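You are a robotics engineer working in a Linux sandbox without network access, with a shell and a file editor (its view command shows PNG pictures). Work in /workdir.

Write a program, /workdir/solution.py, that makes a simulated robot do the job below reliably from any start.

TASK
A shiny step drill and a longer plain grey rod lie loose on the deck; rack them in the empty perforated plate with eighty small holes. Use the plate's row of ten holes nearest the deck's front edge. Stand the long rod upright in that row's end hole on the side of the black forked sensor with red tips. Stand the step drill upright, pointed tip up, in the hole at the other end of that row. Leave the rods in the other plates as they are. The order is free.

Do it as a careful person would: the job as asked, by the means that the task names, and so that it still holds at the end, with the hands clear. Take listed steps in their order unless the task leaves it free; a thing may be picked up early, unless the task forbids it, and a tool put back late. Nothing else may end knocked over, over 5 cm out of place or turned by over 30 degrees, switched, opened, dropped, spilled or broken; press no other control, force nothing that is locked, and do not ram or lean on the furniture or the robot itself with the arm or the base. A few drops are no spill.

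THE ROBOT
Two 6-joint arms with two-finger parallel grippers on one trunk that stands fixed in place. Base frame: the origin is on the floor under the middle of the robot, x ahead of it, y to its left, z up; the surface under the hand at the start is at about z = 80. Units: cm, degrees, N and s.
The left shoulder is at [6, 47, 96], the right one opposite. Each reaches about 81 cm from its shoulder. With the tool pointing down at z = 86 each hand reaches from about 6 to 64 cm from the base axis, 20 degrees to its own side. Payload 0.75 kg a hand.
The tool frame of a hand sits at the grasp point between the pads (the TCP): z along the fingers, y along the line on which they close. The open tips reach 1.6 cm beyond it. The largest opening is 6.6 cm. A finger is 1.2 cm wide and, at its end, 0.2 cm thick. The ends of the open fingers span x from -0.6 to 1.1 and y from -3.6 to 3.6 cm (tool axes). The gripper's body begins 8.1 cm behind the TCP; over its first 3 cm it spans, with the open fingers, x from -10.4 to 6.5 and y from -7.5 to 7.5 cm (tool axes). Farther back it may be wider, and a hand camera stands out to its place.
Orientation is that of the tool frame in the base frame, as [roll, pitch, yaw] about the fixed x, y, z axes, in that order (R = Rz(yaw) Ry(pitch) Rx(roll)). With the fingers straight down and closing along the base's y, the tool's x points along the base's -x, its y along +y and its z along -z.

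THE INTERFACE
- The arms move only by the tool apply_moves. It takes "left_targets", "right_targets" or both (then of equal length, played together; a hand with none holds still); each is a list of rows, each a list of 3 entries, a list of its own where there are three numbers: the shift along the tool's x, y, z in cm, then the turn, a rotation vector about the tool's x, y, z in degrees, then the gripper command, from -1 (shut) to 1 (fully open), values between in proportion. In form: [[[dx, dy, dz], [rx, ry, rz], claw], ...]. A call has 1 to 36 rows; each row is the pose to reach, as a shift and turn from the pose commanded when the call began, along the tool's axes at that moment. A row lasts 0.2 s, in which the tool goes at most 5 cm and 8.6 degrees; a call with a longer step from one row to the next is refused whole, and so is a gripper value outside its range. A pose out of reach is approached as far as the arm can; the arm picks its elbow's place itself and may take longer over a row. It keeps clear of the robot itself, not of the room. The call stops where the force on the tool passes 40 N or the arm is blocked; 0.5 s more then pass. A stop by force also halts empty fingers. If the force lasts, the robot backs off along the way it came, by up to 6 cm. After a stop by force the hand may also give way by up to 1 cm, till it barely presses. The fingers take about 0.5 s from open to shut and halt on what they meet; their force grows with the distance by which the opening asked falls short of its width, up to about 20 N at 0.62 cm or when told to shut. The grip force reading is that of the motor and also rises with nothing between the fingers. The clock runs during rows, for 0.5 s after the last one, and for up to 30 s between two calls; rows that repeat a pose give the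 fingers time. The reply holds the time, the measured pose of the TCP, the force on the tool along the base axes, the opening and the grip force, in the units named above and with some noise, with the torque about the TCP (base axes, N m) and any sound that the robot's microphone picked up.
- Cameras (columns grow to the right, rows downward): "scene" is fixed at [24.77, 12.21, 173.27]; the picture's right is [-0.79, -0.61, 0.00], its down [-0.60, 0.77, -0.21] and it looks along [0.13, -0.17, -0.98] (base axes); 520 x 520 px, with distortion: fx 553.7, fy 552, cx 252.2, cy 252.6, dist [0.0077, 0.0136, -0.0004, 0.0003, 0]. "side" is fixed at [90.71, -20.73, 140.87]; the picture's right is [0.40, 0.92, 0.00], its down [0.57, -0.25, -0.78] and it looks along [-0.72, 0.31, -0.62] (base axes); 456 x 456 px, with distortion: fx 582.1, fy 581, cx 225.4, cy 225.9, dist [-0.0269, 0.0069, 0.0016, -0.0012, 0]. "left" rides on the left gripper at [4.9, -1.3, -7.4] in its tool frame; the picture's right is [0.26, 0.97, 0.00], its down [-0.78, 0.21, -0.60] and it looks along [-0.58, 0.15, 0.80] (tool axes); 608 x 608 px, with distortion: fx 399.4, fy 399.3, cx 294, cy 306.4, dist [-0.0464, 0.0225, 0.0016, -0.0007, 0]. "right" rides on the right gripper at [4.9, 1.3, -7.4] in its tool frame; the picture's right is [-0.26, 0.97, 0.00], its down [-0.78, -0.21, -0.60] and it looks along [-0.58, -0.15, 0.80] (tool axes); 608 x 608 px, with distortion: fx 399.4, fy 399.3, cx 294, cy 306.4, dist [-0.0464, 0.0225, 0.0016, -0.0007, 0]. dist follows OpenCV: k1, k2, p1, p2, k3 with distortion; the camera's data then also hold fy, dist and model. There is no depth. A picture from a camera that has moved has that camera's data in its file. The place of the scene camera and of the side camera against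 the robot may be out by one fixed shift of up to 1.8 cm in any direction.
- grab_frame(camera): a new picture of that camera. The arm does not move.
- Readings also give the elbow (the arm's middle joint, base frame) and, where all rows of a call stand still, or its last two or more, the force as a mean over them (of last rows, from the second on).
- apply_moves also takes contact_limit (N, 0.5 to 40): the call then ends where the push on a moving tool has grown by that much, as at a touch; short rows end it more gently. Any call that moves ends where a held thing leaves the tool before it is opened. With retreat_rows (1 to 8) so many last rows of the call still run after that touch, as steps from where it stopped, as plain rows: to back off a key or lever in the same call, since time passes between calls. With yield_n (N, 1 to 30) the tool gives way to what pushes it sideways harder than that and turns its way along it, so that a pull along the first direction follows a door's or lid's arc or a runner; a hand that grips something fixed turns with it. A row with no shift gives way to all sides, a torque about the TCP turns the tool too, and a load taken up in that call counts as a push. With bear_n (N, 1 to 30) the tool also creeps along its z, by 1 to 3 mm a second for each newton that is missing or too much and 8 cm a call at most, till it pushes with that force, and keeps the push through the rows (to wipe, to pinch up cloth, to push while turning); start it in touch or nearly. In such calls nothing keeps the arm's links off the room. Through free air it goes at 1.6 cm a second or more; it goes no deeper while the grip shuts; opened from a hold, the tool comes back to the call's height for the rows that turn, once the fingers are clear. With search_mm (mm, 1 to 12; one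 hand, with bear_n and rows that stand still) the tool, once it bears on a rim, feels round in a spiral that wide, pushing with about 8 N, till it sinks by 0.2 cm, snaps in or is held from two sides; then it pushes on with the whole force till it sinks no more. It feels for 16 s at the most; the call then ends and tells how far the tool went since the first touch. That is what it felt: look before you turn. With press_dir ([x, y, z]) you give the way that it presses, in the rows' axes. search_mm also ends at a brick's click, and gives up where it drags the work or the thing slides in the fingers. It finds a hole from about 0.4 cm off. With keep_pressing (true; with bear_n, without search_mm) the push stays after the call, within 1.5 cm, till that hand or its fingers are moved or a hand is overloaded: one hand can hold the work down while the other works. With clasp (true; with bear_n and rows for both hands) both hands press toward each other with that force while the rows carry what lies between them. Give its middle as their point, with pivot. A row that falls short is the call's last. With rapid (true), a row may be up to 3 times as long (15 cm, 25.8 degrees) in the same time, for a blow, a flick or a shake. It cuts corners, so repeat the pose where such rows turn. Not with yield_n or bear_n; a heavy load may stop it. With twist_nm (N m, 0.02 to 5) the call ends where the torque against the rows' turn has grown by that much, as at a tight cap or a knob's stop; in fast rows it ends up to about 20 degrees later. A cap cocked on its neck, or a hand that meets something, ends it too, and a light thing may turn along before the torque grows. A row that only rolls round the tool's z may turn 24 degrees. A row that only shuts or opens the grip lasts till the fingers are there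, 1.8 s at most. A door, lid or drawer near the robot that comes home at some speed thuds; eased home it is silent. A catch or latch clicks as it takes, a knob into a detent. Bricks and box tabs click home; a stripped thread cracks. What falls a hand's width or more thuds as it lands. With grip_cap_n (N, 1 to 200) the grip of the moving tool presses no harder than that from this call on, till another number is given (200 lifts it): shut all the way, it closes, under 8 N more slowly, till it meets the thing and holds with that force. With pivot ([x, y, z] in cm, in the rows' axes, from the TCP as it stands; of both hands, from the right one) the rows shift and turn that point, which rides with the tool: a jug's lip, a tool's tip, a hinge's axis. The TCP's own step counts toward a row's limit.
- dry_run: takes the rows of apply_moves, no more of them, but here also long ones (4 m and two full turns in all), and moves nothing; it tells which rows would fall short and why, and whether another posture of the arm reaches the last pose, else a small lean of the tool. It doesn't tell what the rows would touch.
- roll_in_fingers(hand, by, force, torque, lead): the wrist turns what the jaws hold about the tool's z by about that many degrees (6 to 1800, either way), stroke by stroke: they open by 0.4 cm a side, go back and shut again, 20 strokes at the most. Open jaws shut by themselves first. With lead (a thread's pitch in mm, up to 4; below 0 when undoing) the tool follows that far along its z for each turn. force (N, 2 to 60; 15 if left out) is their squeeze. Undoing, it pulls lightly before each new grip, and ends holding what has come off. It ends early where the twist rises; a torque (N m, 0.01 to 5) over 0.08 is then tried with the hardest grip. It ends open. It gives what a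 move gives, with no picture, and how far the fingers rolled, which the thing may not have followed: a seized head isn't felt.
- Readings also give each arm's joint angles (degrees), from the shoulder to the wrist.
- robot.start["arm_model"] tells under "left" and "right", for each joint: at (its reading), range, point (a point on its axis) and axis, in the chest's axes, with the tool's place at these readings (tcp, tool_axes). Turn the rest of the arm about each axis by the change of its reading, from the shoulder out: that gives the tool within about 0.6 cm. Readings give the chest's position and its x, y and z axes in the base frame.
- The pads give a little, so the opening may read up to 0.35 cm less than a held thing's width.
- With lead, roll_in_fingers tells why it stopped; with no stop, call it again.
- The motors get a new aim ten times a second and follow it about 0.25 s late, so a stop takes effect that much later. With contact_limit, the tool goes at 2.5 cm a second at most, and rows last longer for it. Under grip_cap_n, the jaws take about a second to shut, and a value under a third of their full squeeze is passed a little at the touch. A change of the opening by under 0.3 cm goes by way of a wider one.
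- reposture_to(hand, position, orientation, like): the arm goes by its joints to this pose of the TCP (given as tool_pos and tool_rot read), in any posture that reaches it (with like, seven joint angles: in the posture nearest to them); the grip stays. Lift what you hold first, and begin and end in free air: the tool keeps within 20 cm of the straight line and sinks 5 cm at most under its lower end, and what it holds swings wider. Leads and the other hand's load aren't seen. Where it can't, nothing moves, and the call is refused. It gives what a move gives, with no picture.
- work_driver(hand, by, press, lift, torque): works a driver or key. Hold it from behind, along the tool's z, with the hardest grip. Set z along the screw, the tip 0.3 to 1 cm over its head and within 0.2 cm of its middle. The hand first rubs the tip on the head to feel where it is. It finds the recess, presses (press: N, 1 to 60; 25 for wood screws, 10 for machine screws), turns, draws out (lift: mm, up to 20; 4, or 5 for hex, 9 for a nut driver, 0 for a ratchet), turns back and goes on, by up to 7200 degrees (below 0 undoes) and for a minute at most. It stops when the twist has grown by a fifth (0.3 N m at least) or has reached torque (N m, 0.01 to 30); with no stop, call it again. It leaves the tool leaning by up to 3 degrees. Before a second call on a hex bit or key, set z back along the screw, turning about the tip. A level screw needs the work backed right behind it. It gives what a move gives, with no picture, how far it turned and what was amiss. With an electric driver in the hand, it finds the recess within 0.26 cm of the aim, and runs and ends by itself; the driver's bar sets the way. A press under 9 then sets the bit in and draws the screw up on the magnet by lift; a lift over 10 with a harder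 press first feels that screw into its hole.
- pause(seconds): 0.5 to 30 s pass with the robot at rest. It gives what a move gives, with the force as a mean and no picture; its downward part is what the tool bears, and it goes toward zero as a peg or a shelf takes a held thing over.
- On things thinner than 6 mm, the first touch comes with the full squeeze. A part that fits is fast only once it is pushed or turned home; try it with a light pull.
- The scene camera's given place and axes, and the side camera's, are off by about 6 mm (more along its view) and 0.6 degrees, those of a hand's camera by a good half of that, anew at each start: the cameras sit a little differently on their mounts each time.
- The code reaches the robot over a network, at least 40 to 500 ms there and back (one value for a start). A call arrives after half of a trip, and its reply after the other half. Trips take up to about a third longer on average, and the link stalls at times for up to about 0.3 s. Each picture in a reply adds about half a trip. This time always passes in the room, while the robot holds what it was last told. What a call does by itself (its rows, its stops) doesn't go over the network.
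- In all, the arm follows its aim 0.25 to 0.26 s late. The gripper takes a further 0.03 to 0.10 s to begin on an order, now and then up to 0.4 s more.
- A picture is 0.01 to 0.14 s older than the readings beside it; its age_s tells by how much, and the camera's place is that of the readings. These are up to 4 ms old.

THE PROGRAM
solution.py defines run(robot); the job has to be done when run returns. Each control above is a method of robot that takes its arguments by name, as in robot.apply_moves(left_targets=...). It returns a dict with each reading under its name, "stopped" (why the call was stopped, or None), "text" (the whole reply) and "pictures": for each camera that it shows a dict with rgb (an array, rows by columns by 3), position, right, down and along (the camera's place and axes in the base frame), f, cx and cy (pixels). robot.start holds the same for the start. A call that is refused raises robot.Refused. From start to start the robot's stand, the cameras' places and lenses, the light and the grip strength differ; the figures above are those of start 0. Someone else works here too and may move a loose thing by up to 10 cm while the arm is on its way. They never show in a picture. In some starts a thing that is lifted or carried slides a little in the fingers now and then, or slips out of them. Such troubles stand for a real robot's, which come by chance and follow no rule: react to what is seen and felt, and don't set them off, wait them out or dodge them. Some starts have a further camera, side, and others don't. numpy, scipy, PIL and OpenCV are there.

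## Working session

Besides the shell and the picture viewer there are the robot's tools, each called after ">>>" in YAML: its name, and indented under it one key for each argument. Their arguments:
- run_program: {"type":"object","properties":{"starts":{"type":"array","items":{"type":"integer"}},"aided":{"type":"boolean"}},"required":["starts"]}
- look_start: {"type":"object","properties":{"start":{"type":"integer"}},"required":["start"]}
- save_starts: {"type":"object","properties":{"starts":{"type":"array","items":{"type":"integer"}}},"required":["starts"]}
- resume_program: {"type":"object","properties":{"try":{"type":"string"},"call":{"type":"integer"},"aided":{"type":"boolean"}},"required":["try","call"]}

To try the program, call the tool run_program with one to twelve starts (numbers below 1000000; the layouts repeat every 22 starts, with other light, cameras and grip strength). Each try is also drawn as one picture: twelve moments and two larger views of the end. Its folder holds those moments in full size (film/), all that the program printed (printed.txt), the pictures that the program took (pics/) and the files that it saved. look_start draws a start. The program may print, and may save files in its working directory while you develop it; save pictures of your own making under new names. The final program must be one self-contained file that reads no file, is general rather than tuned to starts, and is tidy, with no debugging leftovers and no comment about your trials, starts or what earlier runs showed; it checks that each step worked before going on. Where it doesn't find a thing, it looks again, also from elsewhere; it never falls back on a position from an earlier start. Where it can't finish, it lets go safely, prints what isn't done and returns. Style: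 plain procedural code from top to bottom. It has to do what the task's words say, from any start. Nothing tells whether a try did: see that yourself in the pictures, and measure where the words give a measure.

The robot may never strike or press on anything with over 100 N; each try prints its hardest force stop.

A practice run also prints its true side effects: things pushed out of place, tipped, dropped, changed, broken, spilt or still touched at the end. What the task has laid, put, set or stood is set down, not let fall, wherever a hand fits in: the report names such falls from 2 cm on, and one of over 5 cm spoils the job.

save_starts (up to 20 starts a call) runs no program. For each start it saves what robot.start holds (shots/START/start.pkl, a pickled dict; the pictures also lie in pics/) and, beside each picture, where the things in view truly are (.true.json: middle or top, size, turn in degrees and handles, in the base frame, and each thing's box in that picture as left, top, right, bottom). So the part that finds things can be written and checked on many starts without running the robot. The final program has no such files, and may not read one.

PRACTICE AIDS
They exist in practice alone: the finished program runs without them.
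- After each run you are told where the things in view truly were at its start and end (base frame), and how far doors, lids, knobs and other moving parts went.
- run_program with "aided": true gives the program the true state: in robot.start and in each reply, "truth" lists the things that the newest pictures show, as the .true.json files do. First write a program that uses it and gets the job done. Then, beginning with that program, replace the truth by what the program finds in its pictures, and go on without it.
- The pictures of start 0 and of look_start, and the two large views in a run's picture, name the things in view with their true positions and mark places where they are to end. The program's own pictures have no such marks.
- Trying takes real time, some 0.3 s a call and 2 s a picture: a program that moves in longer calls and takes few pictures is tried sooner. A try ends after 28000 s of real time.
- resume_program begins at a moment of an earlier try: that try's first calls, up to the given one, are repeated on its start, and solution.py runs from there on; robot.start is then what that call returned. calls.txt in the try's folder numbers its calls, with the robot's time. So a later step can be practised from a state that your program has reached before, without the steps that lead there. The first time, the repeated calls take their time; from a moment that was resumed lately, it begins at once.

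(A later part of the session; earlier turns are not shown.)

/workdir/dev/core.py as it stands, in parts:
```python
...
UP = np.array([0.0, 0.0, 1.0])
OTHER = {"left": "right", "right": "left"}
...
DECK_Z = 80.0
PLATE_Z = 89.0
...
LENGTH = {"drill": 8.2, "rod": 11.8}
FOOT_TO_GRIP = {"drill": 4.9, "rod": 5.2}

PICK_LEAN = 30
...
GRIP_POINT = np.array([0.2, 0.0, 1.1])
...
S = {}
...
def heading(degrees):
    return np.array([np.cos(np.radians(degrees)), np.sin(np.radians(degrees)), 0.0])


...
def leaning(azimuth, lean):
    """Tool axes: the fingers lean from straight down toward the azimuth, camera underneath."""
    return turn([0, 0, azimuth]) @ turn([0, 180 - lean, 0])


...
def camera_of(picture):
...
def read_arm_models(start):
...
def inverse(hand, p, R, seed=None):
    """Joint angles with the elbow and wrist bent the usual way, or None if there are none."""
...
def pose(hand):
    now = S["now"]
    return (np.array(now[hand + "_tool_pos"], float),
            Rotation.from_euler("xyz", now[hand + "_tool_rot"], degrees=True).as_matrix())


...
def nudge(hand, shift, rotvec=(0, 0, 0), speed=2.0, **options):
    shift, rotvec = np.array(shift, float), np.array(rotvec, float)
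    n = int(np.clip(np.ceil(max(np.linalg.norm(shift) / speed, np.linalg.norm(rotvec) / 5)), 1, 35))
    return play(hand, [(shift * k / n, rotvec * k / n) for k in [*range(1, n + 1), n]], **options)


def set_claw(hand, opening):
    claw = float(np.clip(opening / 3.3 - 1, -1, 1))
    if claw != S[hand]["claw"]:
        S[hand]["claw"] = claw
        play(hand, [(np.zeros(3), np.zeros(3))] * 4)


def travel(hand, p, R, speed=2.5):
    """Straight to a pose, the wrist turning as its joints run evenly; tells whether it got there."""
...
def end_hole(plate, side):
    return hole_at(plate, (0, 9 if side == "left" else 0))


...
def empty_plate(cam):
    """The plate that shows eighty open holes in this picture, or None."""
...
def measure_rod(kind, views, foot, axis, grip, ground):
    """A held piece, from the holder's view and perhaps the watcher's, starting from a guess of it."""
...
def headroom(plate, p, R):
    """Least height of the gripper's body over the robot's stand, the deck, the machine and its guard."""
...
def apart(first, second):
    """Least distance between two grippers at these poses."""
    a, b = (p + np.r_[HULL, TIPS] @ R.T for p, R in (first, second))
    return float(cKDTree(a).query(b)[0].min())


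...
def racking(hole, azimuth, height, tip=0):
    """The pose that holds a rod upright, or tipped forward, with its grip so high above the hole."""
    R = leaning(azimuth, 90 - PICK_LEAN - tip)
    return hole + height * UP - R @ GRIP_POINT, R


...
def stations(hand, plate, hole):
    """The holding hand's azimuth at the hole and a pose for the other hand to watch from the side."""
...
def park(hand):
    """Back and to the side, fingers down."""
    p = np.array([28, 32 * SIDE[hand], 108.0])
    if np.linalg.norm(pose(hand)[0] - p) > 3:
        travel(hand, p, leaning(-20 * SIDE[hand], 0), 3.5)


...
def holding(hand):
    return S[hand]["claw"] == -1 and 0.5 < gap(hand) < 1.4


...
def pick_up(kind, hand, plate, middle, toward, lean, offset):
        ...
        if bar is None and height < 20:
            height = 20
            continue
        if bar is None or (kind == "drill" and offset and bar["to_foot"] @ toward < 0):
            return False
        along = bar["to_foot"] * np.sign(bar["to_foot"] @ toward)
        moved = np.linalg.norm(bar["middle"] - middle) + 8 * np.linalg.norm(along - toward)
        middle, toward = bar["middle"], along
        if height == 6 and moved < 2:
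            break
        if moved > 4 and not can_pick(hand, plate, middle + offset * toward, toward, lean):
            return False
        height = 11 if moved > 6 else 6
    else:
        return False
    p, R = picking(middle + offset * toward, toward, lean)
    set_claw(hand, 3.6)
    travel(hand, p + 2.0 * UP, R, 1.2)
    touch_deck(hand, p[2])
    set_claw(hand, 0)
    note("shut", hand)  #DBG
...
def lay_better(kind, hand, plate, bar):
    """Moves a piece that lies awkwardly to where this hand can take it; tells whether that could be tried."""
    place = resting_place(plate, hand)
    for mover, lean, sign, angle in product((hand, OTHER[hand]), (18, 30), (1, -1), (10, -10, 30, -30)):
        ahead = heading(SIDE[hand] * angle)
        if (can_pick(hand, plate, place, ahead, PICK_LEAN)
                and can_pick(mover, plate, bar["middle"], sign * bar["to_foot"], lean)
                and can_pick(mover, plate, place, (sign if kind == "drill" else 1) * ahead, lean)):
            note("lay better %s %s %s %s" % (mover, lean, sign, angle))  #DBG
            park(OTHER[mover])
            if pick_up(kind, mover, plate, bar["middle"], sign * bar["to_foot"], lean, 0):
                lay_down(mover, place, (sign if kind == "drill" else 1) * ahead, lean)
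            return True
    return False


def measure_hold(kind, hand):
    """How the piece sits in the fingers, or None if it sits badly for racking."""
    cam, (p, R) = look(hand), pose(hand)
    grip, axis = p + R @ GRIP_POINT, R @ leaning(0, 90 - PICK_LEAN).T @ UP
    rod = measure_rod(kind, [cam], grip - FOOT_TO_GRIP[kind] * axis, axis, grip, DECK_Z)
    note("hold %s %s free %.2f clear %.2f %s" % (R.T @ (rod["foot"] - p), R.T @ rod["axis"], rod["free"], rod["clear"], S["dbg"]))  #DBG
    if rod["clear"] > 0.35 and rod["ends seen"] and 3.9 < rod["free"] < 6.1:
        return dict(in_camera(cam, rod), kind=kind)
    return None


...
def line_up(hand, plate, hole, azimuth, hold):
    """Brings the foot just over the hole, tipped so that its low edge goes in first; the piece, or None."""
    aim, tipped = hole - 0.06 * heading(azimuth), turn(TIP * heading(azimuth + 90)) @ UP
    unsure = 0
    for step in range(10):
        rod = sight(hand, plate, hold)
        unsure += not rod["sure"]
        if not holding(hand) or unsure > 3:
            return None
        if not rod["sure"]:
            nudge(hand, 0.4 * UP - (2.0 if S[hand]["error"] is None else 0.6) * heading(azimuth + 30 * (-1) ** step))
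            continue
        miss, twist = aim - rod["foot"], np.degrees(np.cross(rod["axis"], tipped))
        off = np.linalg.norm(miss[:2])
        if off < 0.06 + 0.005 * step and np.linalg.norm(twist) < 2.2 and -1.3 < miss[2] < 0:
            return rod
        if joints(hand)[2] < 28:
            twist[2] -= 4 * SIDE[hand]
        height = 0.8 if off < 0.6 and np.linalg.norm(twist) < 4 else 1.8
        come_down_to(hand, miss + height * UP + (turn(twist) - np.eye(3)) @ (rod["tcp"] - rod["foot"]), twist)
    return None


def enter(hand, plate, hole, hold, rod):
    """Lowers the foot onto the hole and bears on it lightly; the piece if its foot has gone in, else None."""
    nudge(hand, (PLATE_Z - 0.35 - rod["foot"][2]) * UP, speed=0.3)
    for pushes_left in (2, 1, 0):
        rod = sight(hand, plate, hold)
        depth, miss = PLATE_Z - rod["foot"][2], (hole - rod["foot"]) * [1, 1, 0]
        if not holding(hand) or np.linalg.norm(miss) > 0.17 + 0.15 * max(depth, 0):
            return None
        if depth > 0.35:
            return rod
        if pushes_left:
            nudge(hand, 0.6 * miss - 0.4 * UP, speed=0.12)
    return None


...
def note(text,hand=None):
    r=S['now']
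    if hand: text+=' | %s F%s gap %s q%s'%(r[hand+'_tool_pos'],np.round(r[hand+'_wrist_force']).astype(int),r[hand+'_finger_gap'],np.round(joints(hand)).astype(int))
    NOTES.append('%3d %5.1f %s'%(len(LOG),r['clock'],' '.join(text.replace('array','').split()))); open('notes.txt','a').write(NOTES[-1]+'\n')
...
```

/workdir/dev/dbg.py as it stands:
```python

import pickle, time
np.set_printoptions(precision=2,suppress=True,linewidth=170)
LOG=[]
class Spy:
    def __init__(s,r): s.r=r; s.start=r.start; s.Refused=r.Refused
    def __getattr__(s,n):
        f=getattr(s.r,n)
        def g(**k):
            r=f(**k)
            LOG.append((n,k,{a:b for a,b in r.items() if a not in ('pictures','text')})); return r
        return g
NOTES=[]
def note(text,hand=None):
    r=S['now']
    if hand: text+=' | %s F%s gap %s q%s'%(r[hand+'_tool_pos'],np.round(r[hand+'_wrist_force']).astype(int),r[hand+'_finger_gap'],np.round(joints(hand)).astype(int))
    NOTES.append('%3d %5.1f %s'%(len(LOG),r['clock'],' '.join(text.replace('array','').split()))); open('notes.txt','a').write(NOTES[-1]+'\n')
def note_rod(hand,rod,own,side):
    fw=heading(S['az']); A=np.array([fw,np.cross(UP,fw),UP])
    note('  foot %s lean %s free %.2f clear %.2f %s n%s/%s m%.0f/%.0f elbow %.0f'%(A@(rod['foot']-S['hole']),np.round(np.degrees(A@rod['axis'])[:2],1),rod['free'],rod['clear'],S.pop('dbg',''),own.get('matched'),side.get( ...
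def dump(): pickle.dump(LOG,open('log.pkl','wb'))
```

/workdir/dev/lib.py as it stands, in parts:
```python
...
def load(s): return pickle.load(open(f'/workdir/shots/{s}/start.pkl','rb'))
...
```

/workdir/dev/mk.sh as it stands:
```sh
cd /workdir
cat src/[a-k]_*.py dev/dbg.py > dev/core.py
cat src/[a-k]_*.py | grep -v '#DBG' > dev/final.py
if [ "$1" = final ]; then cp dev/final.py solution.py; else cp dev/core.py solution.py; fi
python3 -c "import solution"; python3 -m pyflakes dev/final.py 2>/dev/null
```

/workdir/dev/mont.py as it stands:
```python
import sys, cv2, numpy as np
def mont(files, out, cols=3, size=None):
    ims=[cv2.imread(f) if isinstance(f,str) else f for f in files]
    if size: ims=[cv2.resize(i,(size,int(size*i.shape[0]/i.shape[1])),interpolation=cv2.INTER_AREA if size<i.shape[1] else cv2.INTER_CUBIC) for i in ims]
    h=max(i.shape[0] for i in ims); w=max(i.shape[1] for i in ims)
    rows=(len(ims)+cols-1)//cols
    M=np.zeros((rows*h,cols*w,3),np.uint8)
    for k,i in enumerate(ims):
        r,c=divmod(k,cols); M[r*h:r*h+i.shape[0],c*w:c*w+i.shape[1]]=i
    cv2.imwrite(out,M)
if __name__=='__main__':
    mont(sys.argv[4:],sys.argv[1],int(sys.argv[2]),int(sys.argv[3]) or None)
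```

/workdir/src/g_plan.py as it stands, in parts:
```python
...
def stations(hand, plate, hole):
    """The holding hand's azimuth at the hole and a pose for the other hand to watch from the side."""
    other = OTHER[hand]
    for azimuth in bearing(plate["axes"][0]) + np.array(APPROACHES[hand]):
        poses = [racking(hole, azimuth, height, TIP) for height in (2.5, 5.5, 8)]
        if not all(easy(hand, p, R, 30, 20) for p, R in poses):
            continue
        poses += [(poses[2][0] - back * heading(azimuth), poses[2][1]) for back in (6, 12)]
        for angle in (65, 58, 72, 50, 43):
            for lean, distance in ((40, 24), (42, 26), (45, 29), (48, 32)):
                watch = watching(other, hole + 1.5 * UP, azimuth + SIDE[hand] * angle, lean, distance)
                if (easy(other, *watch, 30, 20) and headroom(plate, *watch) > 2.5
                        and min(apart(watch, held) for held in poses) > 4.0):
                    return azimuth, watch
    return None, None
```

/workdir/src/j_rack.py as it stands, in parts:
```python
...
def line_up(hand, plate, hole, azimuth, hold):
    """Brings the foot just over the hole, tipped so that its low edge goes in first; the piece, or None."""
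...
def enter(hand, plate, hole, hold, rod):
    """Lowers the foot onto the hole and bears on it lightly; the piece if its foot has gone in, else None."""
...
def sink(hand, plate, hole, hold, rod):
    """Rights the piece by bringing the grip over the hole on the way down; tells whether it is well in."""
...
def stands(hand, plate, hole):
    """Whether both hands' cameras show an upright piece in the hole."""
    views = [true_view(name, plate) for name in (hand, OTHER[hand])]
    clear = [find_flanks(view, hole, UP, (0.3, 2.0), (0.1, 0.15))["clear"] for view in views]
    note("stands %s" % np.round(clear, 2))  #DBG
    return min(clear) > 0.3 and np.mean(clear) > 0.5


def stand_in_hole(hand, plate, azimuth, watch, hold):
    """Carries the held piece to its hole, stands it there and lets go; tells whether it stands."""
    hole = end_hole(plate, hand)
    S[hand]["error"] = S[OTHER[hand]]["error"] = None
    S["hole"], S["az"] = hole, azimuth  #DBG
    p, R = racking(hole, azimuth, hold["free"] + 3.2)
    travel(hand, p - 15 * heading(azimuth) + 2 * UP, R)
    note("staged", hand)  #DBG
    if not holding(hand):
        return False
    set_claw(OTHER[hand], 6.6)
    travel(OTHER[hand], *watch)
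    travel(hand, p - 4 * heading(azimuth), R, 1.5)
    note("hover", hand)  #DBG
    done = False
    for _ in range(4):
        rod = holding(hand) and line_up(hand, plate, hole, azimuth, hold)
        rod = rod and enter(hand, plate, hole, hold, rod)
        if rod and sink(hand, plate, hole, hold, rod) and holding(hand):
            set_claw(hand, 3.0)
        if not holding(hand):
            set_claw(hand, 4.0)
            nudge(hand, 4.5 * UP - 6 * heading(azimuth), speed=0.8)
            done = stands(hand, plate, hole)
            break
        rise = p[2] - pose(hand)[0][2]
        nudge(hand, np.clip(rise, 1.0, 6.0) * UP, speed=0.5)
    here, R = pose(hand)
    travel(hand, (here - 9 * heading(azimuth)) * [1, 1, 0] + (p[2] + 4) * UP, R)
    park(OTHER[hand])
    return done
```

```bash
cd /workdir; grep -E ' foot |hover|sink|stands' runs/017_start7/notes.txt | cut -c1-125 | grep -v sink | head -34;  grep -E ' foot |hover|sink|stands' runs/017_start11/notes.txt | cut -c1-125 | grep -v sink | tail -21
```

```text
 37  72.0 hover | [52.03, -15.73, 96.78] F[-14 -15 -1] gap 1.02 q[ 52 32 80 -65 66 103]
 39  72.0 foot [-2.89 -1.92 1.3 ] lean [ 4. -4.7] free 4.37 clear 0.70 end 0.00 2.34 n28/77 m2/6 elbow 80
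 42  75.6 foot [-0.04 0.84 2.11] lean [ 7.2 -0.8] free 4.26 clear 0.67 end 0.00 2.32 n26/77 m8/12 elbow 65
 45  79.2 foot [ 0.08 -0.25 1.79] lean [ 4.4 -0.1] free 4.39 clear 0.58 end 0.00 2.36 n24/77 m7/12 elbow 70
 48  82.9 foot [-0.06 -0.03 0.84] lean [2.8 0.3] free 4.42 clear 0.65 end -0.02 1.01 n28/77 m8/12 elbow 70
 51  85.1 foot [ 0.1 -0.07 -0.03] lean [1. 0.6] free 4.45 clear 0.70 end -0.02 1.01 n30/76 m7/11 elbow 70
 54  87.3 foot [ 0.11 -0.07 0.03] lean [1.6 0.8] free 4.37 clear 0.65 end 0.00 0.96 n30/76 m7/11 elbow 70
 57  89.6 foot [ 0.1 -0.06 0.02] lean [2.1 1.1] free 4.34 clear 0.67 end 0.04 0.98 n29/76 m8/11 elbow 70
 60  91.8 foot [ 0.1 -0.07 0.03] lean [1.8 1.1] free 4.35 clear 0.67 end 0.02 0.99 n29/76 m7/12 elbow 70
 63  95.5 foot [-0.14 0.26 1.17] lean [ 2.7 -1.1] free 4.43 clear 0.72 end 0.00 2.18 n29/77 m9/12 elbow 68
 66  99.1 foot [-0.11 0.09 0.85] lean [2.9 0.4] free 4.50 clear 0.79 end 0.00 1.01 n31/77 m8/12 elbow 67
 69 102.9 foot [-0.14 -0.01 0.43] lean [3.9 0.5] free 4.47 clear 0.82 end 0.00 0.98 n32/77 m8/11 elbow 67
 72 106.5 foot [0.01 0.12 1.33] lean [ 3.5 -0.1] free 4.41 clear 0.78 end 0.00 2.22 n29/77 m8/12 elbow 66
 75 110.2 foot [-0.08 0. 0.72] lean [ 4.8 -0.2] free 4.48 clear 0.87 end 0.00 0.97 n31/77 m8/11 elbow 67
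 78 112.5 foot [ 0.01 0.01 -0.22] lean [ 4.8 -0.3] free 4.46 clear 0.84 end 0.00 0.94 n32/76 m7/12 elbow 68
 81 114.7 foot [ 0.01 -0.07 -0.57] lean [ 4.6 -0.3] free 4.44 clear 0.84 end 0.00 0.99 n33/76 m7/12 elbow 68
 84 117.1 foot [ 0.01 -0.05 -0.85] lean [ 4.1 -0.6] free 4.45 clear 0.86 end 0.00 0.97 n31/76 m7/12 elbow 69
 87 119.3 foot [ 0.01 -0.03 -1.56] lean [ 2.3 -0.8] free 4.54 clear 0.85 end -0.02 0.91 n30/76 m7/12 elbow 69
 90 121.5 foot [-0.02 -0.02 -2.02] lean [ 1.4 -1.1] free 4.48 clear 0.89 end 0.00 0.92 n28/76 m7/11 elbow 70
 93 123.8 foot [ 0.04 0.04 -2.51] lean [-0.2 -1.6] free 4.51 clear 0.68 end 0.00 0.82 n23/76 m8/12 elbow 70
 98 130.5 stands [0.76 0.95]
126 185.6 hover | [51.87, -0.96, 98.0] F[-14 22 -3] gap 1.02 q[ 57 40 63 -61 45 79]
128 185.6 foot [-4.21 0.61 3.45] lean [13. 4.6] free 4.37 clear 0.82 end 0.00 2.37 n53/61 m2/7 elbow 63
131 189.3 foot [0.31 0.02 2.03] lean [3.5 0.3] free 4.43 clear 0.63 end 0.00 2.13 n34/62 m7/12 elbow 54
134 192.9 foot [-0.1 0.01 1.08] lean [4.7 0.2] free 4.40 clear 0.73 end 0.00 2.48 n30/64 m6/13 elbow 55
137 195.4 foot [ 0.05 0.14 -0.22] lean [ 5.2 -0. ] free 4.35 clear 0.71 end 0.00 1.04 n16/62 m6/12 elbow 56
140 197.6 foot [ 0.04 0.17 -0.57] lean [5. 0.1] free 4.38 clear 0.71 end 0.00 0.98 n14/60 m6/12 elbow 56
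143 200.0 foot [-0. 0.15 -1.12] lean [3.8 0.4] free 4.37 clear 0.80 end 0.00 0.98 nNone/63 m-1/12 elbow 56
146 202.1 foot [-0.06 0.16 -1.65] lean [5. 0.5] free 4.40 clear 0.81 end -0.22 0.62 nNone/61 m-1/12 elbow 57
149 204.5 foot [-0.04 0.12 -2.26] lean [2.3 1.2] free 4.53 clear 0.74 end -0.06 0.79 nNone/64 m-1/12 elbow 58
152 206.4 foot [-0.06 0.1 -2.35] lean [1.3 0.5] free 4.39 clear 0.71 end 0.24 0.80 nNone/64 m-1/12 elbow 58
155 208.4 foot [-0. 0.14 -2.3 ] lean [ 0.4 -0.2] free 4.29 clear 0.69 end 0.00 0.91 nNone/62 m-1/12 elbow 58
160 215.1 stands [0.77 0.8 ]
 57  74.7 stands [0.67 0.97]
 82 128.3 hover | [51.45, 3.38, 98.99] F[-11 18 -3] gap 1.02 q[ 55 32 77 -66 40 85]
 84 128.3 foot [-2.96 -0.94 4.2 ] lean [-3.9 -5.6] free 5.64 clear 0.67 end 0.00 2.55 n43/57 m2/7 elbow 77
 87 132.3 foot [-0.05 -0.15 2.05] lean [5. 0.4] free 5.75 clear 0.90 end 0.00 2.49 n44/57 m7/12 elbow 67
 90 136.0 foot [-0.05 -0. 0.7 ] lean [ 4.4 -0.1] free 5.77 clear 0.89 end 0.00 1.50 n49/61 m6/12 elbow 69
 93 138.4 foot [ 0.04 -0.1 -0.02] lean [5.2 0.1] free 5.69 clear 0.79 end 0.00 1.50 n49/58 m7/13 elbow 69
 96 140.8 foot [ 0.07 -0.1 -0.02] lean [ 5.7 -0.1] free 5.70 clear 0.86 end 0.00 1.43 n48/58 m7/13 elbow 70
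 99 143.1 foot [ 0.08 -0.07 0.02] lean [ 6.5 -0. ] free 5.65 clear 0.77 end 0.00 1.41 n47/59 m7/13 elbow 70
102 146.0 foot [-0.09 0.06 -0.11] lean [3.5 0.5] free 5.69 clear 0.90 end 0.00 1.48 n51/56 m7/13 elbow 69
105 149.7 foot [0.17 0.04 2.47] lean [ 3.2 -0. ] free 5.84 clear 0.90 end -0.02 2.75 n42/56 m7/13 elbow 65
108 153.4 foot [ 0.06 -0.13 1.24] lean [2.8 0.3] free 5.82 clear 0.91 end 0.00 2.70 n49/58 m7/13 elbow 65
111 157.2 foot [-0.14 0.12 0.83] lean [ 5.4 -0. ] free 5.87 clear 0.88 end 0.00 1.49 n49/55 m7/12 elbow 64
114 160.9 foot [0.02 0.02 0.81] lean [ 4.1 -0.1] free 5.88 clear 0.89 end 0.00 1.51 n50/57 m7/12 elbow 64
117 164.7 foot [-0.08 -0.05 0.87] lean [ 4.5 -0.3] free 5.86 clear 0.87 end 0.00 1.48 n52/59 m7/12 elbow 64
120 167.2 foot [-0.01 -0.05 -0.04] lean [ 5.2 -0.2] free 5.83 clear 0.79 end 0.00 1.51 n52/61 m7/13 elbow 65
123 169.5 foot [-0.05 0. -0.7 ] lean [ 5.2 -0.1] free 5.83 clear 0.91 end 0.00 1.55 n55/58 m7/13 elbow 66
126 172.1 foot [-0.11 0.07 -1.38] lean [5.5 0.2] free 5.84 clear 0.87 end 0.00 1.42 n50/56 m6/13 elbow 67
129 174.7 foot [-0.23 0.06 -2.09] lean [5. 0.6] free 5.81 clear 0.83 end 0.00 1.04 n42/55 m6/13 elbow 68
132 177.0 foot [-0.27 0.05 -2.34] lean [4.7 0.7] free 5.82 clear 0.77 end 0.00 1.00 n38/56 m6/13 elbow 69
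135 179.1 foot [-0.08 0.05 -2.54] lean [0.5 0.4] free 5.86 clear 0.75 end -0.02 1.36 n38/56 m6/13 elbow 69
140 185.9 stands [0.93 0.78]
```

```bash
cd /workdir; python3 - <<'E'
def sub(p,a,b):
    s=open(p).read(); assert s.count(a)==1,(p,a,s.count(a)); open(p,'w').write(s.replace(a,b))
sub('src/a_head.py','"rod": 5.2}','"rod": 5.0}')
sub('src/i_pick.py','if height == 6 and moved < 2','if height == 4 and moved < 2')
sub('src/i_pick.py','height = 11 if moved > 6 else 6','height = 11 if moved > 6 else 4')
sub('src/i_pick.py','(hand, OTHER[hand]), (18, 30), (1, -1)','(hand, OTHER[hand]), (18, 30, 6, 42), (1, -1)')
sub('src/i_pick.py','''    grip, axis = p + R @ GRIP_POINT, R @ leaning(0, 90 - PICK_LEAN).T @ UP
    rod = measure_rod(kind, [cam], grip - FOOT_TO_GRIP[kind] * axis, axis, grip, DECK_Z)
''','''    axis = R @ leaning(0, 90 - PICK_LEAN).T @ UP
    grips = [p + R @ (GRIP_POINT + [0, aside, 0]) for aside in (0, -0.5, 0.5)]
    rod = max((measure_rod(kind, [cam], grip - FOOT_TO_GRIP[kind] * axis, axis, grip, DECK_Z) for grip in grips),
              key=lambda rod: rod["clear"] + 0.2 * rod["ends seen"])
''')
sub('src/j_rack.py','''        if off < 0.06 + 0.005 * step and np.linalg.norm(twist) < 2.2 and -1.3 < miss[2] < 0:
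            return rod
''','''        if off < 0.06 + 0.005 * step and np.linalg.norm(twist) < 2.2 and -1.3 < miss[2] < 0:
            return rod
        if off < 0.2 and miss[2] > 0.2:
            return rod
''')
sub('src/j_rack.py','''    nudge(hand, (PLATE_Z - 0.35 - rod["foot"][2]) * UP, speed=0.3)
    for pushes_left in (2, 1, 0):
''','''    nudge(hand, min(PLATE_Z - 0.35 - rod["foot"][2], -0.2) * UP, speed=0.3)
    for pushes in range(5):
''')
sub('src/j_rack.py','''        if pushes_left:
            nudge(hand, 0.6 * miss - 0.4 * UP, speed=0.12)
    return None
''','''        if pushes >= (4 if abs(depth) > 0.1 else 2):
            break
        nudge(hand, 0.6 * miss - 0.4 * UP, speed=0.12)
    return None
''')
E
cat > dev/t29.py <<'E'
import sys; sys.path.insert(0,'dev')
from core import *
from lib import load
for s in (0,1,2):
  st=load(s); read_arm_models(st)
  plate=empty_plate(camera_of(st['pictures']['scene']))
  for hand in OTHER:
    hole=end_hole(plate,hand); az,watch=stations(hand,plate,hole); p,R=racking(hole,az,5+3.2)
    for back,dz in ((15,2),(21,-2),(21,0),(18,-1),(6.5,0)):
        P=p-back*heading(az)+dz*UP; q=inverse(hand,P,R)
        print(s,hand,round(az),back,dz,P,None if q is None else q.round(),'head %.1f apart %.1f'%(headroom(plate,P,R),apart(watch,(P,R))))
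print(S['left']['range'].T)
E
sh dev/mk.sh; python3 dev/t29.py
```

```text
0 left -11 15 2 [40.48 10.95 99.92] [ 62.  10. 109. -76.  44. 102.] head 17.9 apart 9.2
0 left -11 21 -2 [34.58 12.08 95.92] [ 70.   9. 120. -82.  49. 117.] head 13.9 apart 13.0
0 left -11 21 0 [34.58 12.08 97.92] [ 70.   6. 119. -78.  49. 112.] head 15.9 apart 12.6
0 left -11 18 -1 [37.53 11.51 96.92] [ 66.  10. 116. -81.  46. 112.] head 14.9 apart 10.9
0 left -11 6.5 0 [48.83  9.35 97.92] [ 53.  21.  96. -76.  37.  97.] head 12.9 apart 6.8
0 right -23 15 2 [41.75 -1.35 99.92] [ 69.  47.  47. -60.  90.  95.] head 17.9 apart 9.2
0 right -23 21 -2 [36.22  0.97 95.92] [ 75.  50.  49. -59.  93. 102.] head 13.9 apart 13.0
0 right -23 21 0 [36.22  0.97 97.92] [ 75.  49.  46. -59.  94.  99.] head 15.9 apart 12.6
0 right -23 18 -1 [38.99 -0.19 96.92] [ 72.  49.  50. -60.  90. 100.] head 14.9 apart 10.9
0 right -23 6.5 0 [49.58 -4.65 97.92] [ 61.  49.  48. -61.  81.  92.] head 11.3 apart 6.8
1 left -11 15 2 [41.82  1.65 99.92] [ 66.  25.  86. -68.  50.  93.] head 17.9 apart 9.2
1 left -11 21 -2 [35.93  2.81 95.92] [ 72.  23.  98. -74.  52. 108.] head 13.9 apart 13.0
1 left -11 21 0 [35.93  2.81 97.92] [ 72.  21.  97. -72.  53. 104.] head 15.9 apart 12.6
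1 left -11 18 -1 [38.88  2.23 96.92] [ 69.  24.  93. -73.  50. 103.] head 14.9 apart 10.9
1 left -11 6.5 0 [50.16  0.01 97.92] [ 58.  37.  70. -64.  45.  84.] head 12.9 apart 6.8
1 right -23 15 2 [ 43.03 -10.66  99.92] [ 64.  29.  80. -62.  78. 105.] head 17.9 apart 11.2
1 right -23 21 -2 [37.51 -8.3  95.92] [ 71.  32.  83. -61.  81. 113.] head 13.9 apart 14.2
1 right -23 21 0 [37.51 -8.3  97.92] [ 71.  30.  81. -60.  83. 111.] head 15.9 apart 14.0
1 right -23 18 -1 [40.27 -9.48 96.92] [ 68.  31.  83. -62.  79. 111.] head 14.9 apart 12.4
1 right -23 6.5 0 [ 50.84 -14.    97.92] [ 54.  32.  78. -64.  69. 102.] head 11.3 apart 9.2
2 left -11 15 2 [40.01  7.04 99.92] [ 65.  15. 102. -73.  47. 100.] head 17.9 apart 9.2
2 left -11 21 -2 [34.13  8.22 95.92] [ 72.  14. 113. -78.  51. 114.] head 13.9 apart 13.0
2 left -11 21 0 [34.13  8.22 97.92] [ 72.  12. 111. -76.  52. 110.] head 15.9 apart 12.6
2 left -11 18 -1 [37.07  7.63 96.92] [ 69.  15. 108. -78.  48. 110.] head 14.9 apart 10.9
2 left -11 6.5 0 [48.35  5.38 97.92] [ 56.  26.  88. -72.  40.  93.] head 12.9 apart 6.8
2 right -23 15 2 [41.19 -5.27 99.92] [ 68.  37.  65. -60.  85. 101.] head 17.9 apart 9.2
2 right -23 21 -2 [35.68 -2.9  95.92] [ 75.  41.  66. -59.  88. 109.] head 13.9 apart 13.0
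2 right -23 21 0 [35.68 -2.9  97.92] [ 75.  40.  65. -59.  90. 106.] head 15.9 apart 12.6
2 right -23 18 -1 [38.43 -4.09 96.92] [ 72.  39.  67. -60.  86. 107.] head 14.9 apart 10.9
2 right -23 6.5 0 [49.   -8.63 97.92] [ 59.  39.  65. -62.  76.  99.] head 11.3 apart 6.8
[[-175. -104.    2. -175. -105. -175.]
 [ 175.   70.  178.  175.  126.  175.]]
```

```bash
cd /workdir; python3 - <<'E'
def sub(p,a,b):
    s=open(p).read(); assert s.count(a)==1,(p,a,s.count(a)); open(p,'w').write(s.replace(a,b))
s=open('src/j_rack.py').read()
i=s.index('def stand_in_hole')
s=s[:i]+'''def stand_in_hole(hand, plate, azimuth, watch, hold):
    """Carries the held piece to its hole, stands it there and lets go; tells whether it stands."""
    hole = end_hole(plate, hand)
    S["hole"], S["az"] = hole, azimuth  #DBG
    p, R = racking(hole, azimuth, hold["free"] + 3.2)
    travel(hand, p - 20 * heading(azimuth) - UP, R)
    note("staged", hand)  #DBG
    if not holding(hand):
        return False
    set_claw(OTHER[hand], 6.6)
    travel(OTHER[hand], *watch)
    rod, done = None, False
    for _ in range(5):
        if rod is None and holding(hand):
            S[hand]["error"] = S[OTHER[hand]]["error"] = None
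            travel(hand, p - 6 * heading(azimuth) + 0.5 * UP, R, 1.5)
            note("hover", hand)  #DBG
        rod = line_up(hand, plate, hole, azimuth, hold) if holding(hand) else None
        entered = rod and enter(hand, plate, hole, hold, rod)
        if entered and sink(hand, plate, hole, hold, entered) and holding(hand):
            set_claw(hand, 3.0)
        if not holding(hand):
            set_claw(hand, 4.0)
            nudge(hand, 4.5 * UP - 6 * heading(azimuth), speed=0.8)
            done = stands(hand, plate, hole)
            break
        nudge(hand, (4.5 if entered else 2.5) * UP, speed=0.5)
    here, R = pose(hand)
    travel(hand, (here - 9 * heading(azimuth)) * [1, 1, 0] + (p[2] + 4) * UP, R)
    park(OTHER[hand])
    return done


'''
open('src/j_rack.py','w').write(s)
sub('src/g_plan.py','for back in (6, 12)]','for back in (6, 12, 20)]')
E
sh dev/mk.sh
```

```text
(no output)
```

>>> run_program:
  starts: [8,13,14,15,16,17,18,19]

```text
start 8: the program ran to its end; ended at 229 s after 134 calls; force stops 0; side effects: none; picture: runs/018_start8/film.png
truly, at the start (base frame, cm): long carbide rod middle [30.6, 5.0, 80.5], turned -90.0 degrees; plate D row 1 hole 1 top [56.2, 3.3, 86.5], turned -89.0 degrees; step drill middle [32.4, -13.0, 80.5], turned -90.0 degrees; plate D row 1 hole 10 top [56.4, -12.2, 86.5], turned -89.0 degrees; eighty-hole perforated plate middle [62.4, -4.4, 87.6], turned -89.0 degrees; jaws drawer middle [40.2, 18.5, 68.7], slid to 0.0 (shut 0.0, open 42.0); green start button middle [48.6, -43.5, 85.0], slid to -0.0 (shut 0.0, open 0.4)
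truly, at the end (base frame, cm): long carbide rod middle [56.2, 3.3, 92.4], turned 34.0 degrees; plate D row 1 hole 1 top [56.2, 3.3, 86.5], turned -89.0 degrees; step drill middle [56.4, -12.2, 90.6], turned 64.0 degrees; plate D row 1 hole 10 top [56.4, -12.2, 86.5], turned -89.0 degrees; blue count clear button middle [48.6, -53.5, 85.0], slid to -0.0 (shut 0.0, open 0.4); cell light switch middle [48.2, -60.6, 85.2], turned to 90.0 degrees (shut 0.0, open 90.0); jaws drawer middle [40.2, 18.5, 68.7], slid to 0.0 (shut 0.0, open 42.0)
truly, parts that move: jaws drawer slides from 0 (shut) to 420 (open) mm: 0 at the start, 0 to 0 on the way, 0 at the end; green start button slides from 0 (shut) to 4 (open) mm: -0 at the start, -0 to -0 on the way, -0 at the end; collets drawer slides from 0 (shut) to 420 (open) mm: 0 at the start, 0 to 0 on the way, 0 at the end; narrow cupboard door turns from 0 (shut) to 100 (open) degrees: 0 at the start, 0 to 0 on the way, 0 at the end; console emergency stop slides from 0 (shut) to 8 (open) mm: 0 at the start, 0 to 0 on the way, 0 at the end; blanks drawer slides from 0 (shut) to 420 (open) mm: 0 at the start, 0 to 0 on the way, 0 at the end; blue count clear button slides from 0 (shut) to 4 (open) mm: -0 at the start, -0 to -0 on the way, -0 at the end; cell light switch turns from 0 (shut) to 90 (open) degrees: 90 at the start, 90 to 90 on the way, 90 at the end
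The drill stands in its hole.
The rod stands in its hole.

start 13: the program ran to its end; ended at 104 s after 73 calls; force stops 0; side effects: none; picture: runs/018_start13/film.png
truly, at the start (base frame, cm): long carbide rod middle [30.6, 0.0, 80.5], turned -90.0 degrees; plate D row 1 hole 1 top [56.2, -1.8, 86.5], turned -89.0 degrees; step drill middle [32.4, -18.0, 80.5], turned -90.0 degrees; plate D row 1 hole 10 top [56.4, -17.2, 86.5], turned -89.0 degrees; green start button middle [48.6, -48.5, 85.0], slid to -0.0 (shut 0.0, open 0.4); black stop button middle [48.6, -53.5, 85.0], slid to -0.0 (shut 0.0, open 0.4); blue count clear button middle [48.6, -58.5, 85.0], slid to -0.0 (shut 0.0, open 0.4); jaws drawer middle [40.2, 13.5, 68.7], slid to 0.0 (shut 0.0, open 42.0); eighty-hole perforated plate middle [62.4, -9.4, 87.6], turned -89.0 degrees; cell light switch middle [48.1, -65.6, 85.2], turned to 90.0 degrees (shut 0.0, open 90.0); thin carbide rod middle [78.6, -17.6, 90.7], turned -117.0 degrees; thin carbide rod middle [78.6, -15.9, 90.7], turned -154.0 degrees; thin carbide rod middle [78.6, -14.2, 90.7], turned 169.0 degrees
truly, at the end (base frame, cm): long carbide rod middle [30.6, 0.0, 80.5], turned -90.0 degrees; plate D row 1 hole 1 top [56.2, -1.8, 86.5], turned -89.0 degrees; step drill middle [56.4, -17.2, 90.6], turned 62.0 degrees; plate D row 1 hole 10 top [56.4, -17.2, 86.5], turned -89.0 degrees; green start button middle [48.6, -48.5, 85.0], slid to -0.0 (shut 0.0, open 0.4); black stop button middle [48.6, -53.5, 85.0], slid to -0.0 (shut 0.0, open 0.4); blue count clear button middle [48.6, -58.5, 85.0], slid to -0.0 (shut 0.0, open 0.4); cell light switch middle [48.1, -65.6, 85.2], turned to 90.0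 degrees (shut 0.0, open 90.0)
truly, parts that move: green start button slides from 0 (shut) to 4 (open) mm: -0 at the start, -0 to -0 on the way, -0 at the end; black stop button slides from 0 (shut) to 4 (open) mm: -0 at the start, -0 to -0 on the way, -0 at the end; blue count clear button slides from 0 (shut) to 4 (open) mm: -0 at the start, -0 to -0 on the way, -0 at the end; jaws drawer slides from 0 (shut) to 420 (open) mm: 0 at the start, 0 to 0 on the way, 0 at the end; cell light switch turns from 0 (shut) to 90 (open) degrees: 90 at the start, 90 to 90 on the way, 90 at the end; collets drawer slides from 0 (shut) to 420 (open) mm: 0 at the start, 0 to 0 on the way, 0 at the end; narrow cupboard door turns from 0 (shut) to 100 (open) degrees: 0 at the start, 0 to 0 on the way, 0 at the end; console emergency stop slides from 0 (shut) to 8 (open) mm: 0 at the start, 0 to 0 on the way, 0 at the end
The drill stands in its hole.
The rod is not racked: it is seen neither on the deck nor in its hole.

start 14: the program ran to its end; ended at 33 s after 20 calls; force stops 0; side effects: none; picture: runs/018_start14/film.png
truly, at the start (base frame, cm): long carbide rod middle [30.6, 5.0, 80.5], turned -90.0 degrees; plate D row 1 hole 1 top [56.2, 3.2, 86.5], turned -89.0 degrees; step drill middle [32.4, -13.0, 80.5], turned -90.0 degrees; plate D row 1 hole 10 top [56.4, -12.2, 86.5], turned -89.0 degrees; eighty-hole perforated plate middle [62.4, -4.4, 87.6], turned -89.0 degrees; jaws drawer middle [40.2, 18.5, 68.7], slid to 0.0 (shut 0.0, open 42.0); thin carbide rod middle [78.6, -12.6, 90.7], turned -117.0 degrees
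truly, at the end (base frame, cm): long carbide rod middle [30.6, 5.0, 80.5], turned -90.0 degrees; plate D row 1 hole 1 top [56.2, 3.2, 86.5], turned -89.0 degrees; step drill middle [32.4, -13.0, 80.5], turned -90.0 degrees; plate D row 1 hole 10 top [56.4, -12.2, 86.5], turned -89.0 degrees; cell light switch middle [48.1, -60.6, 85.2], turned to 90.0 degrees (shut 0.0, open 90.0); jaws drawer middle [40.2, 18.5, 68.7], slid to 0.0 (shut 0.0, open 42.0)
truly, parts that move: jaws drawer slides from 0 (shut) to 420 (open) mm: 0 at the start, 0 to 0 on the way, 0 at the end; green start button slides from 0 (shut) to 4 (open) mm: -0 at the start, -0 to -0 on the way, -0 at the end; black stop button slides from 0 (shut) to 4 (open) mm: -0 at the start, -0 to -0 on the way, -0 at the end; blue count clear button slides from 0 (shut) to 4 (open) mm: -0 at the start, -0 to -0 on the way, -0 at the end; cell light switch turns from 0 (shut) to 90 (open) degrees: 90 at the start, 90 to 90 on the way, 90 at the end
Nothing is racked: the empty plate was not found.

start 15: the program ran to its end; ended at 158 s after 115 calls; force stops 0; side effects: none; picture: runs/018_start15/film.png
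truly, at the start (base frame, cm): long carbide rod middle [30.6, 10.0, 80.5], turned -90.0 degrees; plate D row 1 hole 1 top [56.2, 8.3, 86.5], turned -89.0 degrees; step drill middle [32.4, -8.0, 80.5], turned -90.0 degrees; plate D row 1 hole 10 top [56.4, -7.2, 86.5], turned -89.0 degrees; green start button middle [48.6, -38.5, 85.0], slid to -0.0 (shut 0.0, open 0.4); black stop button middle [48.6, -43.5, 85.0], slid to -0.0 (shut 0.0, open 0.4); eighty-hole perforated plate middle [62.4, 0.6, 87.6], turned -89.0 degrees; jaws drawer middle [40.2, 23.5, 68.7], slid to 0.0 (shut 0.0, open 42.0)
truly, at the end (base frame, cm): long carbide rod middle [56.1, 8.3, 92.4], turned 73.0 degrees; plate D row 1 hole 1 top [56.2, 8.3, 86.5], turned -89.0 degrees; step drill middle [56.4, -7.2, 90.6], turned 66.0 degrees; plate D row 1 hole 10 top [56.4, -7.2, 86.5], turned -89.0 degrees; green start button middle [48.6, -38.5, 85.0], slid to -0.0 (shut 0.0, open 0.4); console emergency stop middle [46.9, -60.0, 93.5], slid to 0.0 (shut 0.0, open 0.8); cell light switch middle [48.2, -55.6, 85.2], turned to 90.0 degrees (shut 0.0, open 90.0); jaws drawer middle [40.2, 23.5, 68.7], slid to 0.0 (shut 0.0, open 42.0)
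truly, parts that move: green start button slides from 0 (shut) to 4 (open) mm: -0 at the start, -0 to -0 on the way, -0 at the end; black stop button slides from 0 (shut) to 4 (open) mm: -0 at the start, -0 to -0 on the way, -0 at the end; jaws drawer slides from 0 (shut) to 420 (open) mm: 0 at the start, 0 to 0 on the way, 0 at the end; collets drawer slides from 0 (shut) to 420 (open) mm: 0 at the start, 0 to 0 on the way, 0 at the end; console emergency stop slides from 0 (shut) to 8 (open) mm: 0 at the start, 0 to 0 on the way, 0 at the end; cell light switch turns from 0 (shut) to 90 (open) degrees: 90 at the start, 90 to 90 on the way, 90 at the end; main switch turns from 0 (shut) to 90 (open) degrees: 90 at the start, 90 to 90 on the way, 90 at the end
The drill stands in its hole.
The rod stands in its hole.

start 16: the program ran to its end; ended at 196 s after 129 calls; force stops 0; side effects: none; picture: runs/018_start16/film.png
truly, at the start (base frame, cm): long carbide rod middle [30.6, 0.0, 80.5], turned -90.0 degrees; plate D row 1 hole 1 top [56.2, -1.8, 86.5], turned -89.0 degrees; step drill middle [32.4, -18.0, 80.5], turned -90.0 degrees; plate D row 1 hole 10 top [56.4, -17.2, 86.5], turned -89.0 degrees; green start button middle [48.6, -48.5, 85.0], slid to -0.0 (shut 0.0, open 0.4); eighty-hole perforated plate middle [62.4, -9.4, 87.6], turned -89.0 degrees; jaws drawer middle [40.2, 13.5, 68.7], slid to 0.0 (shut 0.0, open 42.0)
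truly, at the end (base frame, cm): long carbide rod middle [56.1, -1.7, 92.4], turned 62.0 degrees; plate D row 1 hole 1 top [56.2, -1.7, 86.5], turned -89.0 degrees; step drill middle [56.3, -17.2, 90.6], turned 52.0 degrees; plate D row 1 hole 10 top [56.3, -17.2, 86.5], turned -89.0 degrees; green start button middle [48.6, -48.5, 85.0], slid to -0.0 (shut 0.0, open 0.4); blue count clear button middle [48.6, -58.5, 85.0], slid to -0.0 (shut 0.0, open 0.4)
truly, parts that move: green start button slides from 0 (shut) to 4 (open) mm: -0 at the start, -0 to -0 on the way, -0 at the end; jaws drawer slides from 0 (shut) to 420 (open) mm: 0 at the start, 0 to 0 on the way, 0 at the end; black stop button slides from 0 (shut) to 4 (open) mm: -0 at the start, -0 to -0 on the way, -0 at the end; collets drawer slides from 0 (shut) to 420 (open) mm: 0 at the start, 0 to 0 on the way, 0 at the end; narrow cupboard door turns from 0 (shut) to 100 (open) degrees: 0 at the start, 0 to 0 on the way, 0 at the end; blue count clear button slides from 0 (shut) to 4 (open) mm: -0 at the start, -0 to -0 on the way, -0 at the end
The drill stands in its hole.
The rod stands in its hole.

start 17: the program ran to its end; ended at 238 s after 141 calls; force stops 0; side effects: none; picture: runs/018_start17/film.png
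truly, at the start (base frame, cm): long carbide rod middle [30.6, 5.0, 80.5], turned -90.0 degrees; plate D row 1 hole 1 top [56.2, 3.2, 86.5], turned -89.0 degrees; step drill middle [32.4, -13.0, 80.5], turned -90.0 degrees; plate D row 1 hole 10 top [56.4, -12.2, 86.5], turned -89.0 degrees; green start button middle [48.6, -43.5, 85.0], slid to -0.0 (shut 0.0, open 0.4); eighty-hole perforated plate middle [62.4, -4.4, 87.6], turned -89.0 degrees; jaws drawer middle [40.2, 18.5, 68.7], slid to 0.0 (shut 0.0, open 42.0); black stop button middle [48.6, -48.5, 85.0], slid to -0.0 (shut 0.0, open 0.4)
truly, at the end (base frame, cm): long carbide rod middle [56.2, 3.3, 92.4], turned 76.0 degrees; plate D row 1 hole 1 top [56.2, 3.2, 86.5], turned -89.0 degrees; step drill middle [56.4, -12.2, 90.6], turned -9.0 degrees; plate D row 1 hole 10 top [56.4, -12.2, 86.5], turned -89.0 degrees; green start button middle [48.6, -43.5, 85.0], slid to -0.0 (shut 0.0, open 0.4); black stop button middle [48.6, -48.5, 85.0], slid to -0.0 (shut 0.0, open 0.4); blue count clear button middle [48.6, -53.5, 85.0], slid to -0.0 (shut 0.0, open 0.4); console emergency stop middle [46.9, -65.0, 93.5], slid to 0.0 (shut 0.0, open 0.8); cell light switch middle [48.1, -60.6, 85.2], turned to 90.0 degrees (shut 0.0, open 90.0); jaws drawer middle [40.2, 18.5, 68.7], slid to 0.0 (shut 0.0, open 42.0)
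truly, parts that move: green start button slides from 0 (shut) to 4 (open) mm: -0 at the start, -0 to -0 on the way, -0 at the end; jaws drawer slides from 0 (shut) to 420 (open) mm: 0 at the start, 0 to 0 on the way, 0 at the end; black stop button slides from 0 (shut) to 4 (open) mm: -0 at the start, -0 to -0 on the way, -0 at the end; blue count clear button slides from 0 (shut) to 4 (open) mm: -0 at the start, -0 to -0 on the way, -0 at the end; console emergency stop slides from 0 (shut) to 8 (open) mm: 0 at the start, 0 to 0 on the way, 0 at the end; cell light switch turns from 0 (shut) to 90 (open) degrees: 90 at the start, 90 to 90 on the way, 90 at the end
The drill stands in its hole.
The rod stands in its hole.

start 18: the program ran to its end; ended at 207 s after 131 calls; force stops 0; side effects: none; picture: runs/018_start18/film.png
truly, at the start (base frame, cm): long carbide rod middle [30.6, 10.0, 80.5], turned -90.0 degrees; plate D row 1 hole 1 top [56.2, 8.2, 86.5], turned -89.0 degrees; step drill middle [32.4, -8.0, 80.5], turned -90.0 degrees; plate D row 1 hole 10 top [56.4, -7.2, 86.5], turned -89.0 degrees; green start button middle [48.6, -38.5, 85.0], slid to -0.0 (shut 0.0, open 0.4); eighty-hole perforated plate middle [62.4, 0.6, 87.6], turned -89.0 degrees; jaws drawer middle [40.2, 23.5, 68.7], slid to 0.0 (shut 0.0, open 42.0); black stop button middle [48.6, -43.5, 85.0], slid to -0.0 (shut 0.0, open 0.4); blue count clear button middle [48.6, -48.5, 85.0], slid to -0.0 (shut 0.0, open 0.4)
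truly, at the end (base frame, cm): long carbide rod middle [56.2, 8.2, 92.4], turned 80.0 degrees; plate D row 1 hole 1 top [56.2, 8.2, 86.5], turned -89.0 degrees; step drill middle [56.4, -7.2, 90.6], turned 65.0 degrees; plate D row 1 hole 10 top [56.4, -7.2, 86.5], turned -89.0 degrees; green start button middle [48.6, -38.5, 85.0], slid to -0.0 (shut 0.0, open 0.4); blue count clear button middle [48.6, -48.5, 85.0], slid to -0.0 (shut 0.0, open 0.4); cell light switch middle [48.1, -55.6, 85.2], turned to 90.0 degrees (shut 0.0, open 90.0); jaws drawer middle [40.2, 23.5, 68.7], slid to 0.0 (shut 0.0, open 42.0)
truly, parts that move: green start button slides from 0 (shut) to 4 (open) mm: -0 at the start, -0 to -0 on the way, -0 at the end; jaws drawer slides from 0 (shut) to 420 (open) mm: 0 at the start, 0 to 0 on the way, 0 at the end; black stop button slides from 0 (shut) to 4 (open) mm: -0 at the start, -0 to -0 on the way, -0 at the end; blue count clear button slides from 0 (shut) to 4 (open) mm: -0 at the start, -0 to -0 on the way, -0 at the end; collets drawer slides from 0 (shut) to 420 (open) mm: 0 at the start, 0 to 0 on the way, 0 at the end; narrow cupboard door turns from 0 (shut) to 100 (open) degrees: 0 at the start, 0 to 0 on the way, 0 at the end; console emergency stop slides from 0 (shut) to 8 (open) mm: 0 at the start, 0 to 0 on the way, 0 at the end; cell light switch turns from 0 (shut) to 90 (open) degrees: 90 at the start, 90 to 90 on the way, 90 at the end
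The drill stands in its hole.
The rod stands in its hole.

start 19: the program ran to its end; ended at 157 s after 121 calls; force stops 0; side effects: none; picture: runs/018_start19/film.png
truly, at the start (base frame, cm): long carbide rod middle [30.6, 0.0, 80.5], turned -90.0 degrees; plate D row 1 hole 1 top [56.2, -1.8, 86.5], turned -89.0 degrees; step drill middle [32.4, -18.0, 80.5], turned -90.0 degrees; plate D row 1 hole 10 top [56.4, -17.2, 86.5], turned -89.0 degrees; eighty-hole perforated plate middle [62.4, -9.4, 87.6], turned -89.0 degrees
truly, at the end (base frame, cm): long carbide rod middle [30.6, 0.0, 80.5], turned -90.0 degrees; plate D row 1 hole 1 top [56.2, -1.8, 86.5], turned -89.0 degrees; step drill middle [56.4, -17.2, 90.6], turned 64.0 degrees; plate D row 1 hole 10 top [56.4, -17.2, 86.5], turned -89.0 degrees; black stop button middle [48.6, -53.5, 85.0], slid to -0.0 (shut 0.0, open 0.4); blue count clear button middle [48.6, -58.5, 85.0], slid to -0.0 (shut 0.0, open 0.4); cell light switch middle [48.1, -65.6, 85.2], turned to 90.0 degrees (shut 0.0, open 90.0)
truly, parts that move: jaws drawer slides from 0 (shut) to 420 (open) mm: 0 at the start, 0 to 0 on the way, 0 at the end; green start button slides from 0 (shut) to 4 (open) mm: -0 at the start, -0 to -0 on the way, -0 at the end; cell light switch turns from 0 (shut) to 90 (open) degrees: 90 at the start, 90 to 90 on the way, 90 at the end; black stop button slides from 0 (shut) to 4 (open) mm: -0 at the start, -0 to -0 on the way, -0 at the end; blue count clear button slides from 0 (shut) to 4 (open) mm: -0 at the start, -0 to -0 on the way, -0 at the end; console emergency stop slides from 0 (shut) to 8 (open) mm: 0 at the start, 0 to 0 on the way, 0 at the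 end; main switch turns from 0 (shut) to 90 (open) degrees: 90 at the start, 90 to 90 on the way, 90 at the end
The drill stands in its hole.
The rod is not racked: it is seen neither on the deck nor in its hole.
```

```bash
cd /workdir; python3 dev/brief.py 018; ls runs/018_start13/pics/*.png | tail -9 | xargs -n1 basename | tr '\n' ' '; echo; ls runs/018_start19/pics/*.png | tail -9| xargs -n1 basename | tr '\n' ' '; echo; ls runs/018_start14/pics/*.png| xargs -n1 basename | tr '\n' ' '; python3 dev/mont.py /tmp/m.png 4 300 $(ls runs/018_start13/pics/*.png | tail -8) $(ls runs/018_start19/pics/*.png | tail -8)
```

```text
8 | drill az-23 t-0.04 hold4.8 n13/u0 d2.44 [.81.] | rod az-11 nolook nolook | rod az-11 t-1.00 hold5.3 n8/u0 d2.40 [.86.86] T217.7
13 | drill az-23 t-0.15 hold5.1 n9/u0 d2.39 [.88.97] | rod az-11 NONE T102.1
14  T33.0
15 | drill az-21 t-0.72 hold4.3 n10/u0 d2.31 [.411.] | rod az-12 t-0.19 hold4.8 n10/u0 d2.42 [.91.84] T148.7
16 | drill az-24 t-0.25 hold4.4 n11/u0 d2.45 [.561.] | rod az-12 t-0.09 hold4.5 n12/u1 d2.60 [.86.86] T183.6
17 | drill az-23 nolook t0.24 STOP stopped in@21 EMPTY-lifted@21 | drill az-23 t0.15 hold5.0 n11/u0 d2.46 [.841.] | rod az-11 t-0.07 hold4.9 SLIDE+0.4@129 n9/u0 d2.42 [.83.79] T225.1
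18 | drill az-21 t0.49 hold5.0 n11/u0 d2.40 [.91.97] | rod az-12 t0.27 hold5.0 n14/u0 d2.41 [.83.79] T195.1
19 | drill az-23 t-0.15 hold5.2 n25/u0 d2.39 [.941.] | rod az-11 NONE T154.9
062_left.png 069_left.png 072_left.png 073_left.png 075_left.png 080_right.png 082_right.png 085_right.png 087_right.png 
116_left.png 123_left.png 126_left.png 127_left.png 129_left.png 134_right.png 136_right.png 138_right.png 141_right.png 
000_left.png 000_right.png 000_scene.png 000_side.png 004_scene.png 005_side.png 006_left.png 008_right.png 012_left.png 017_right.png 022_left.png 
```

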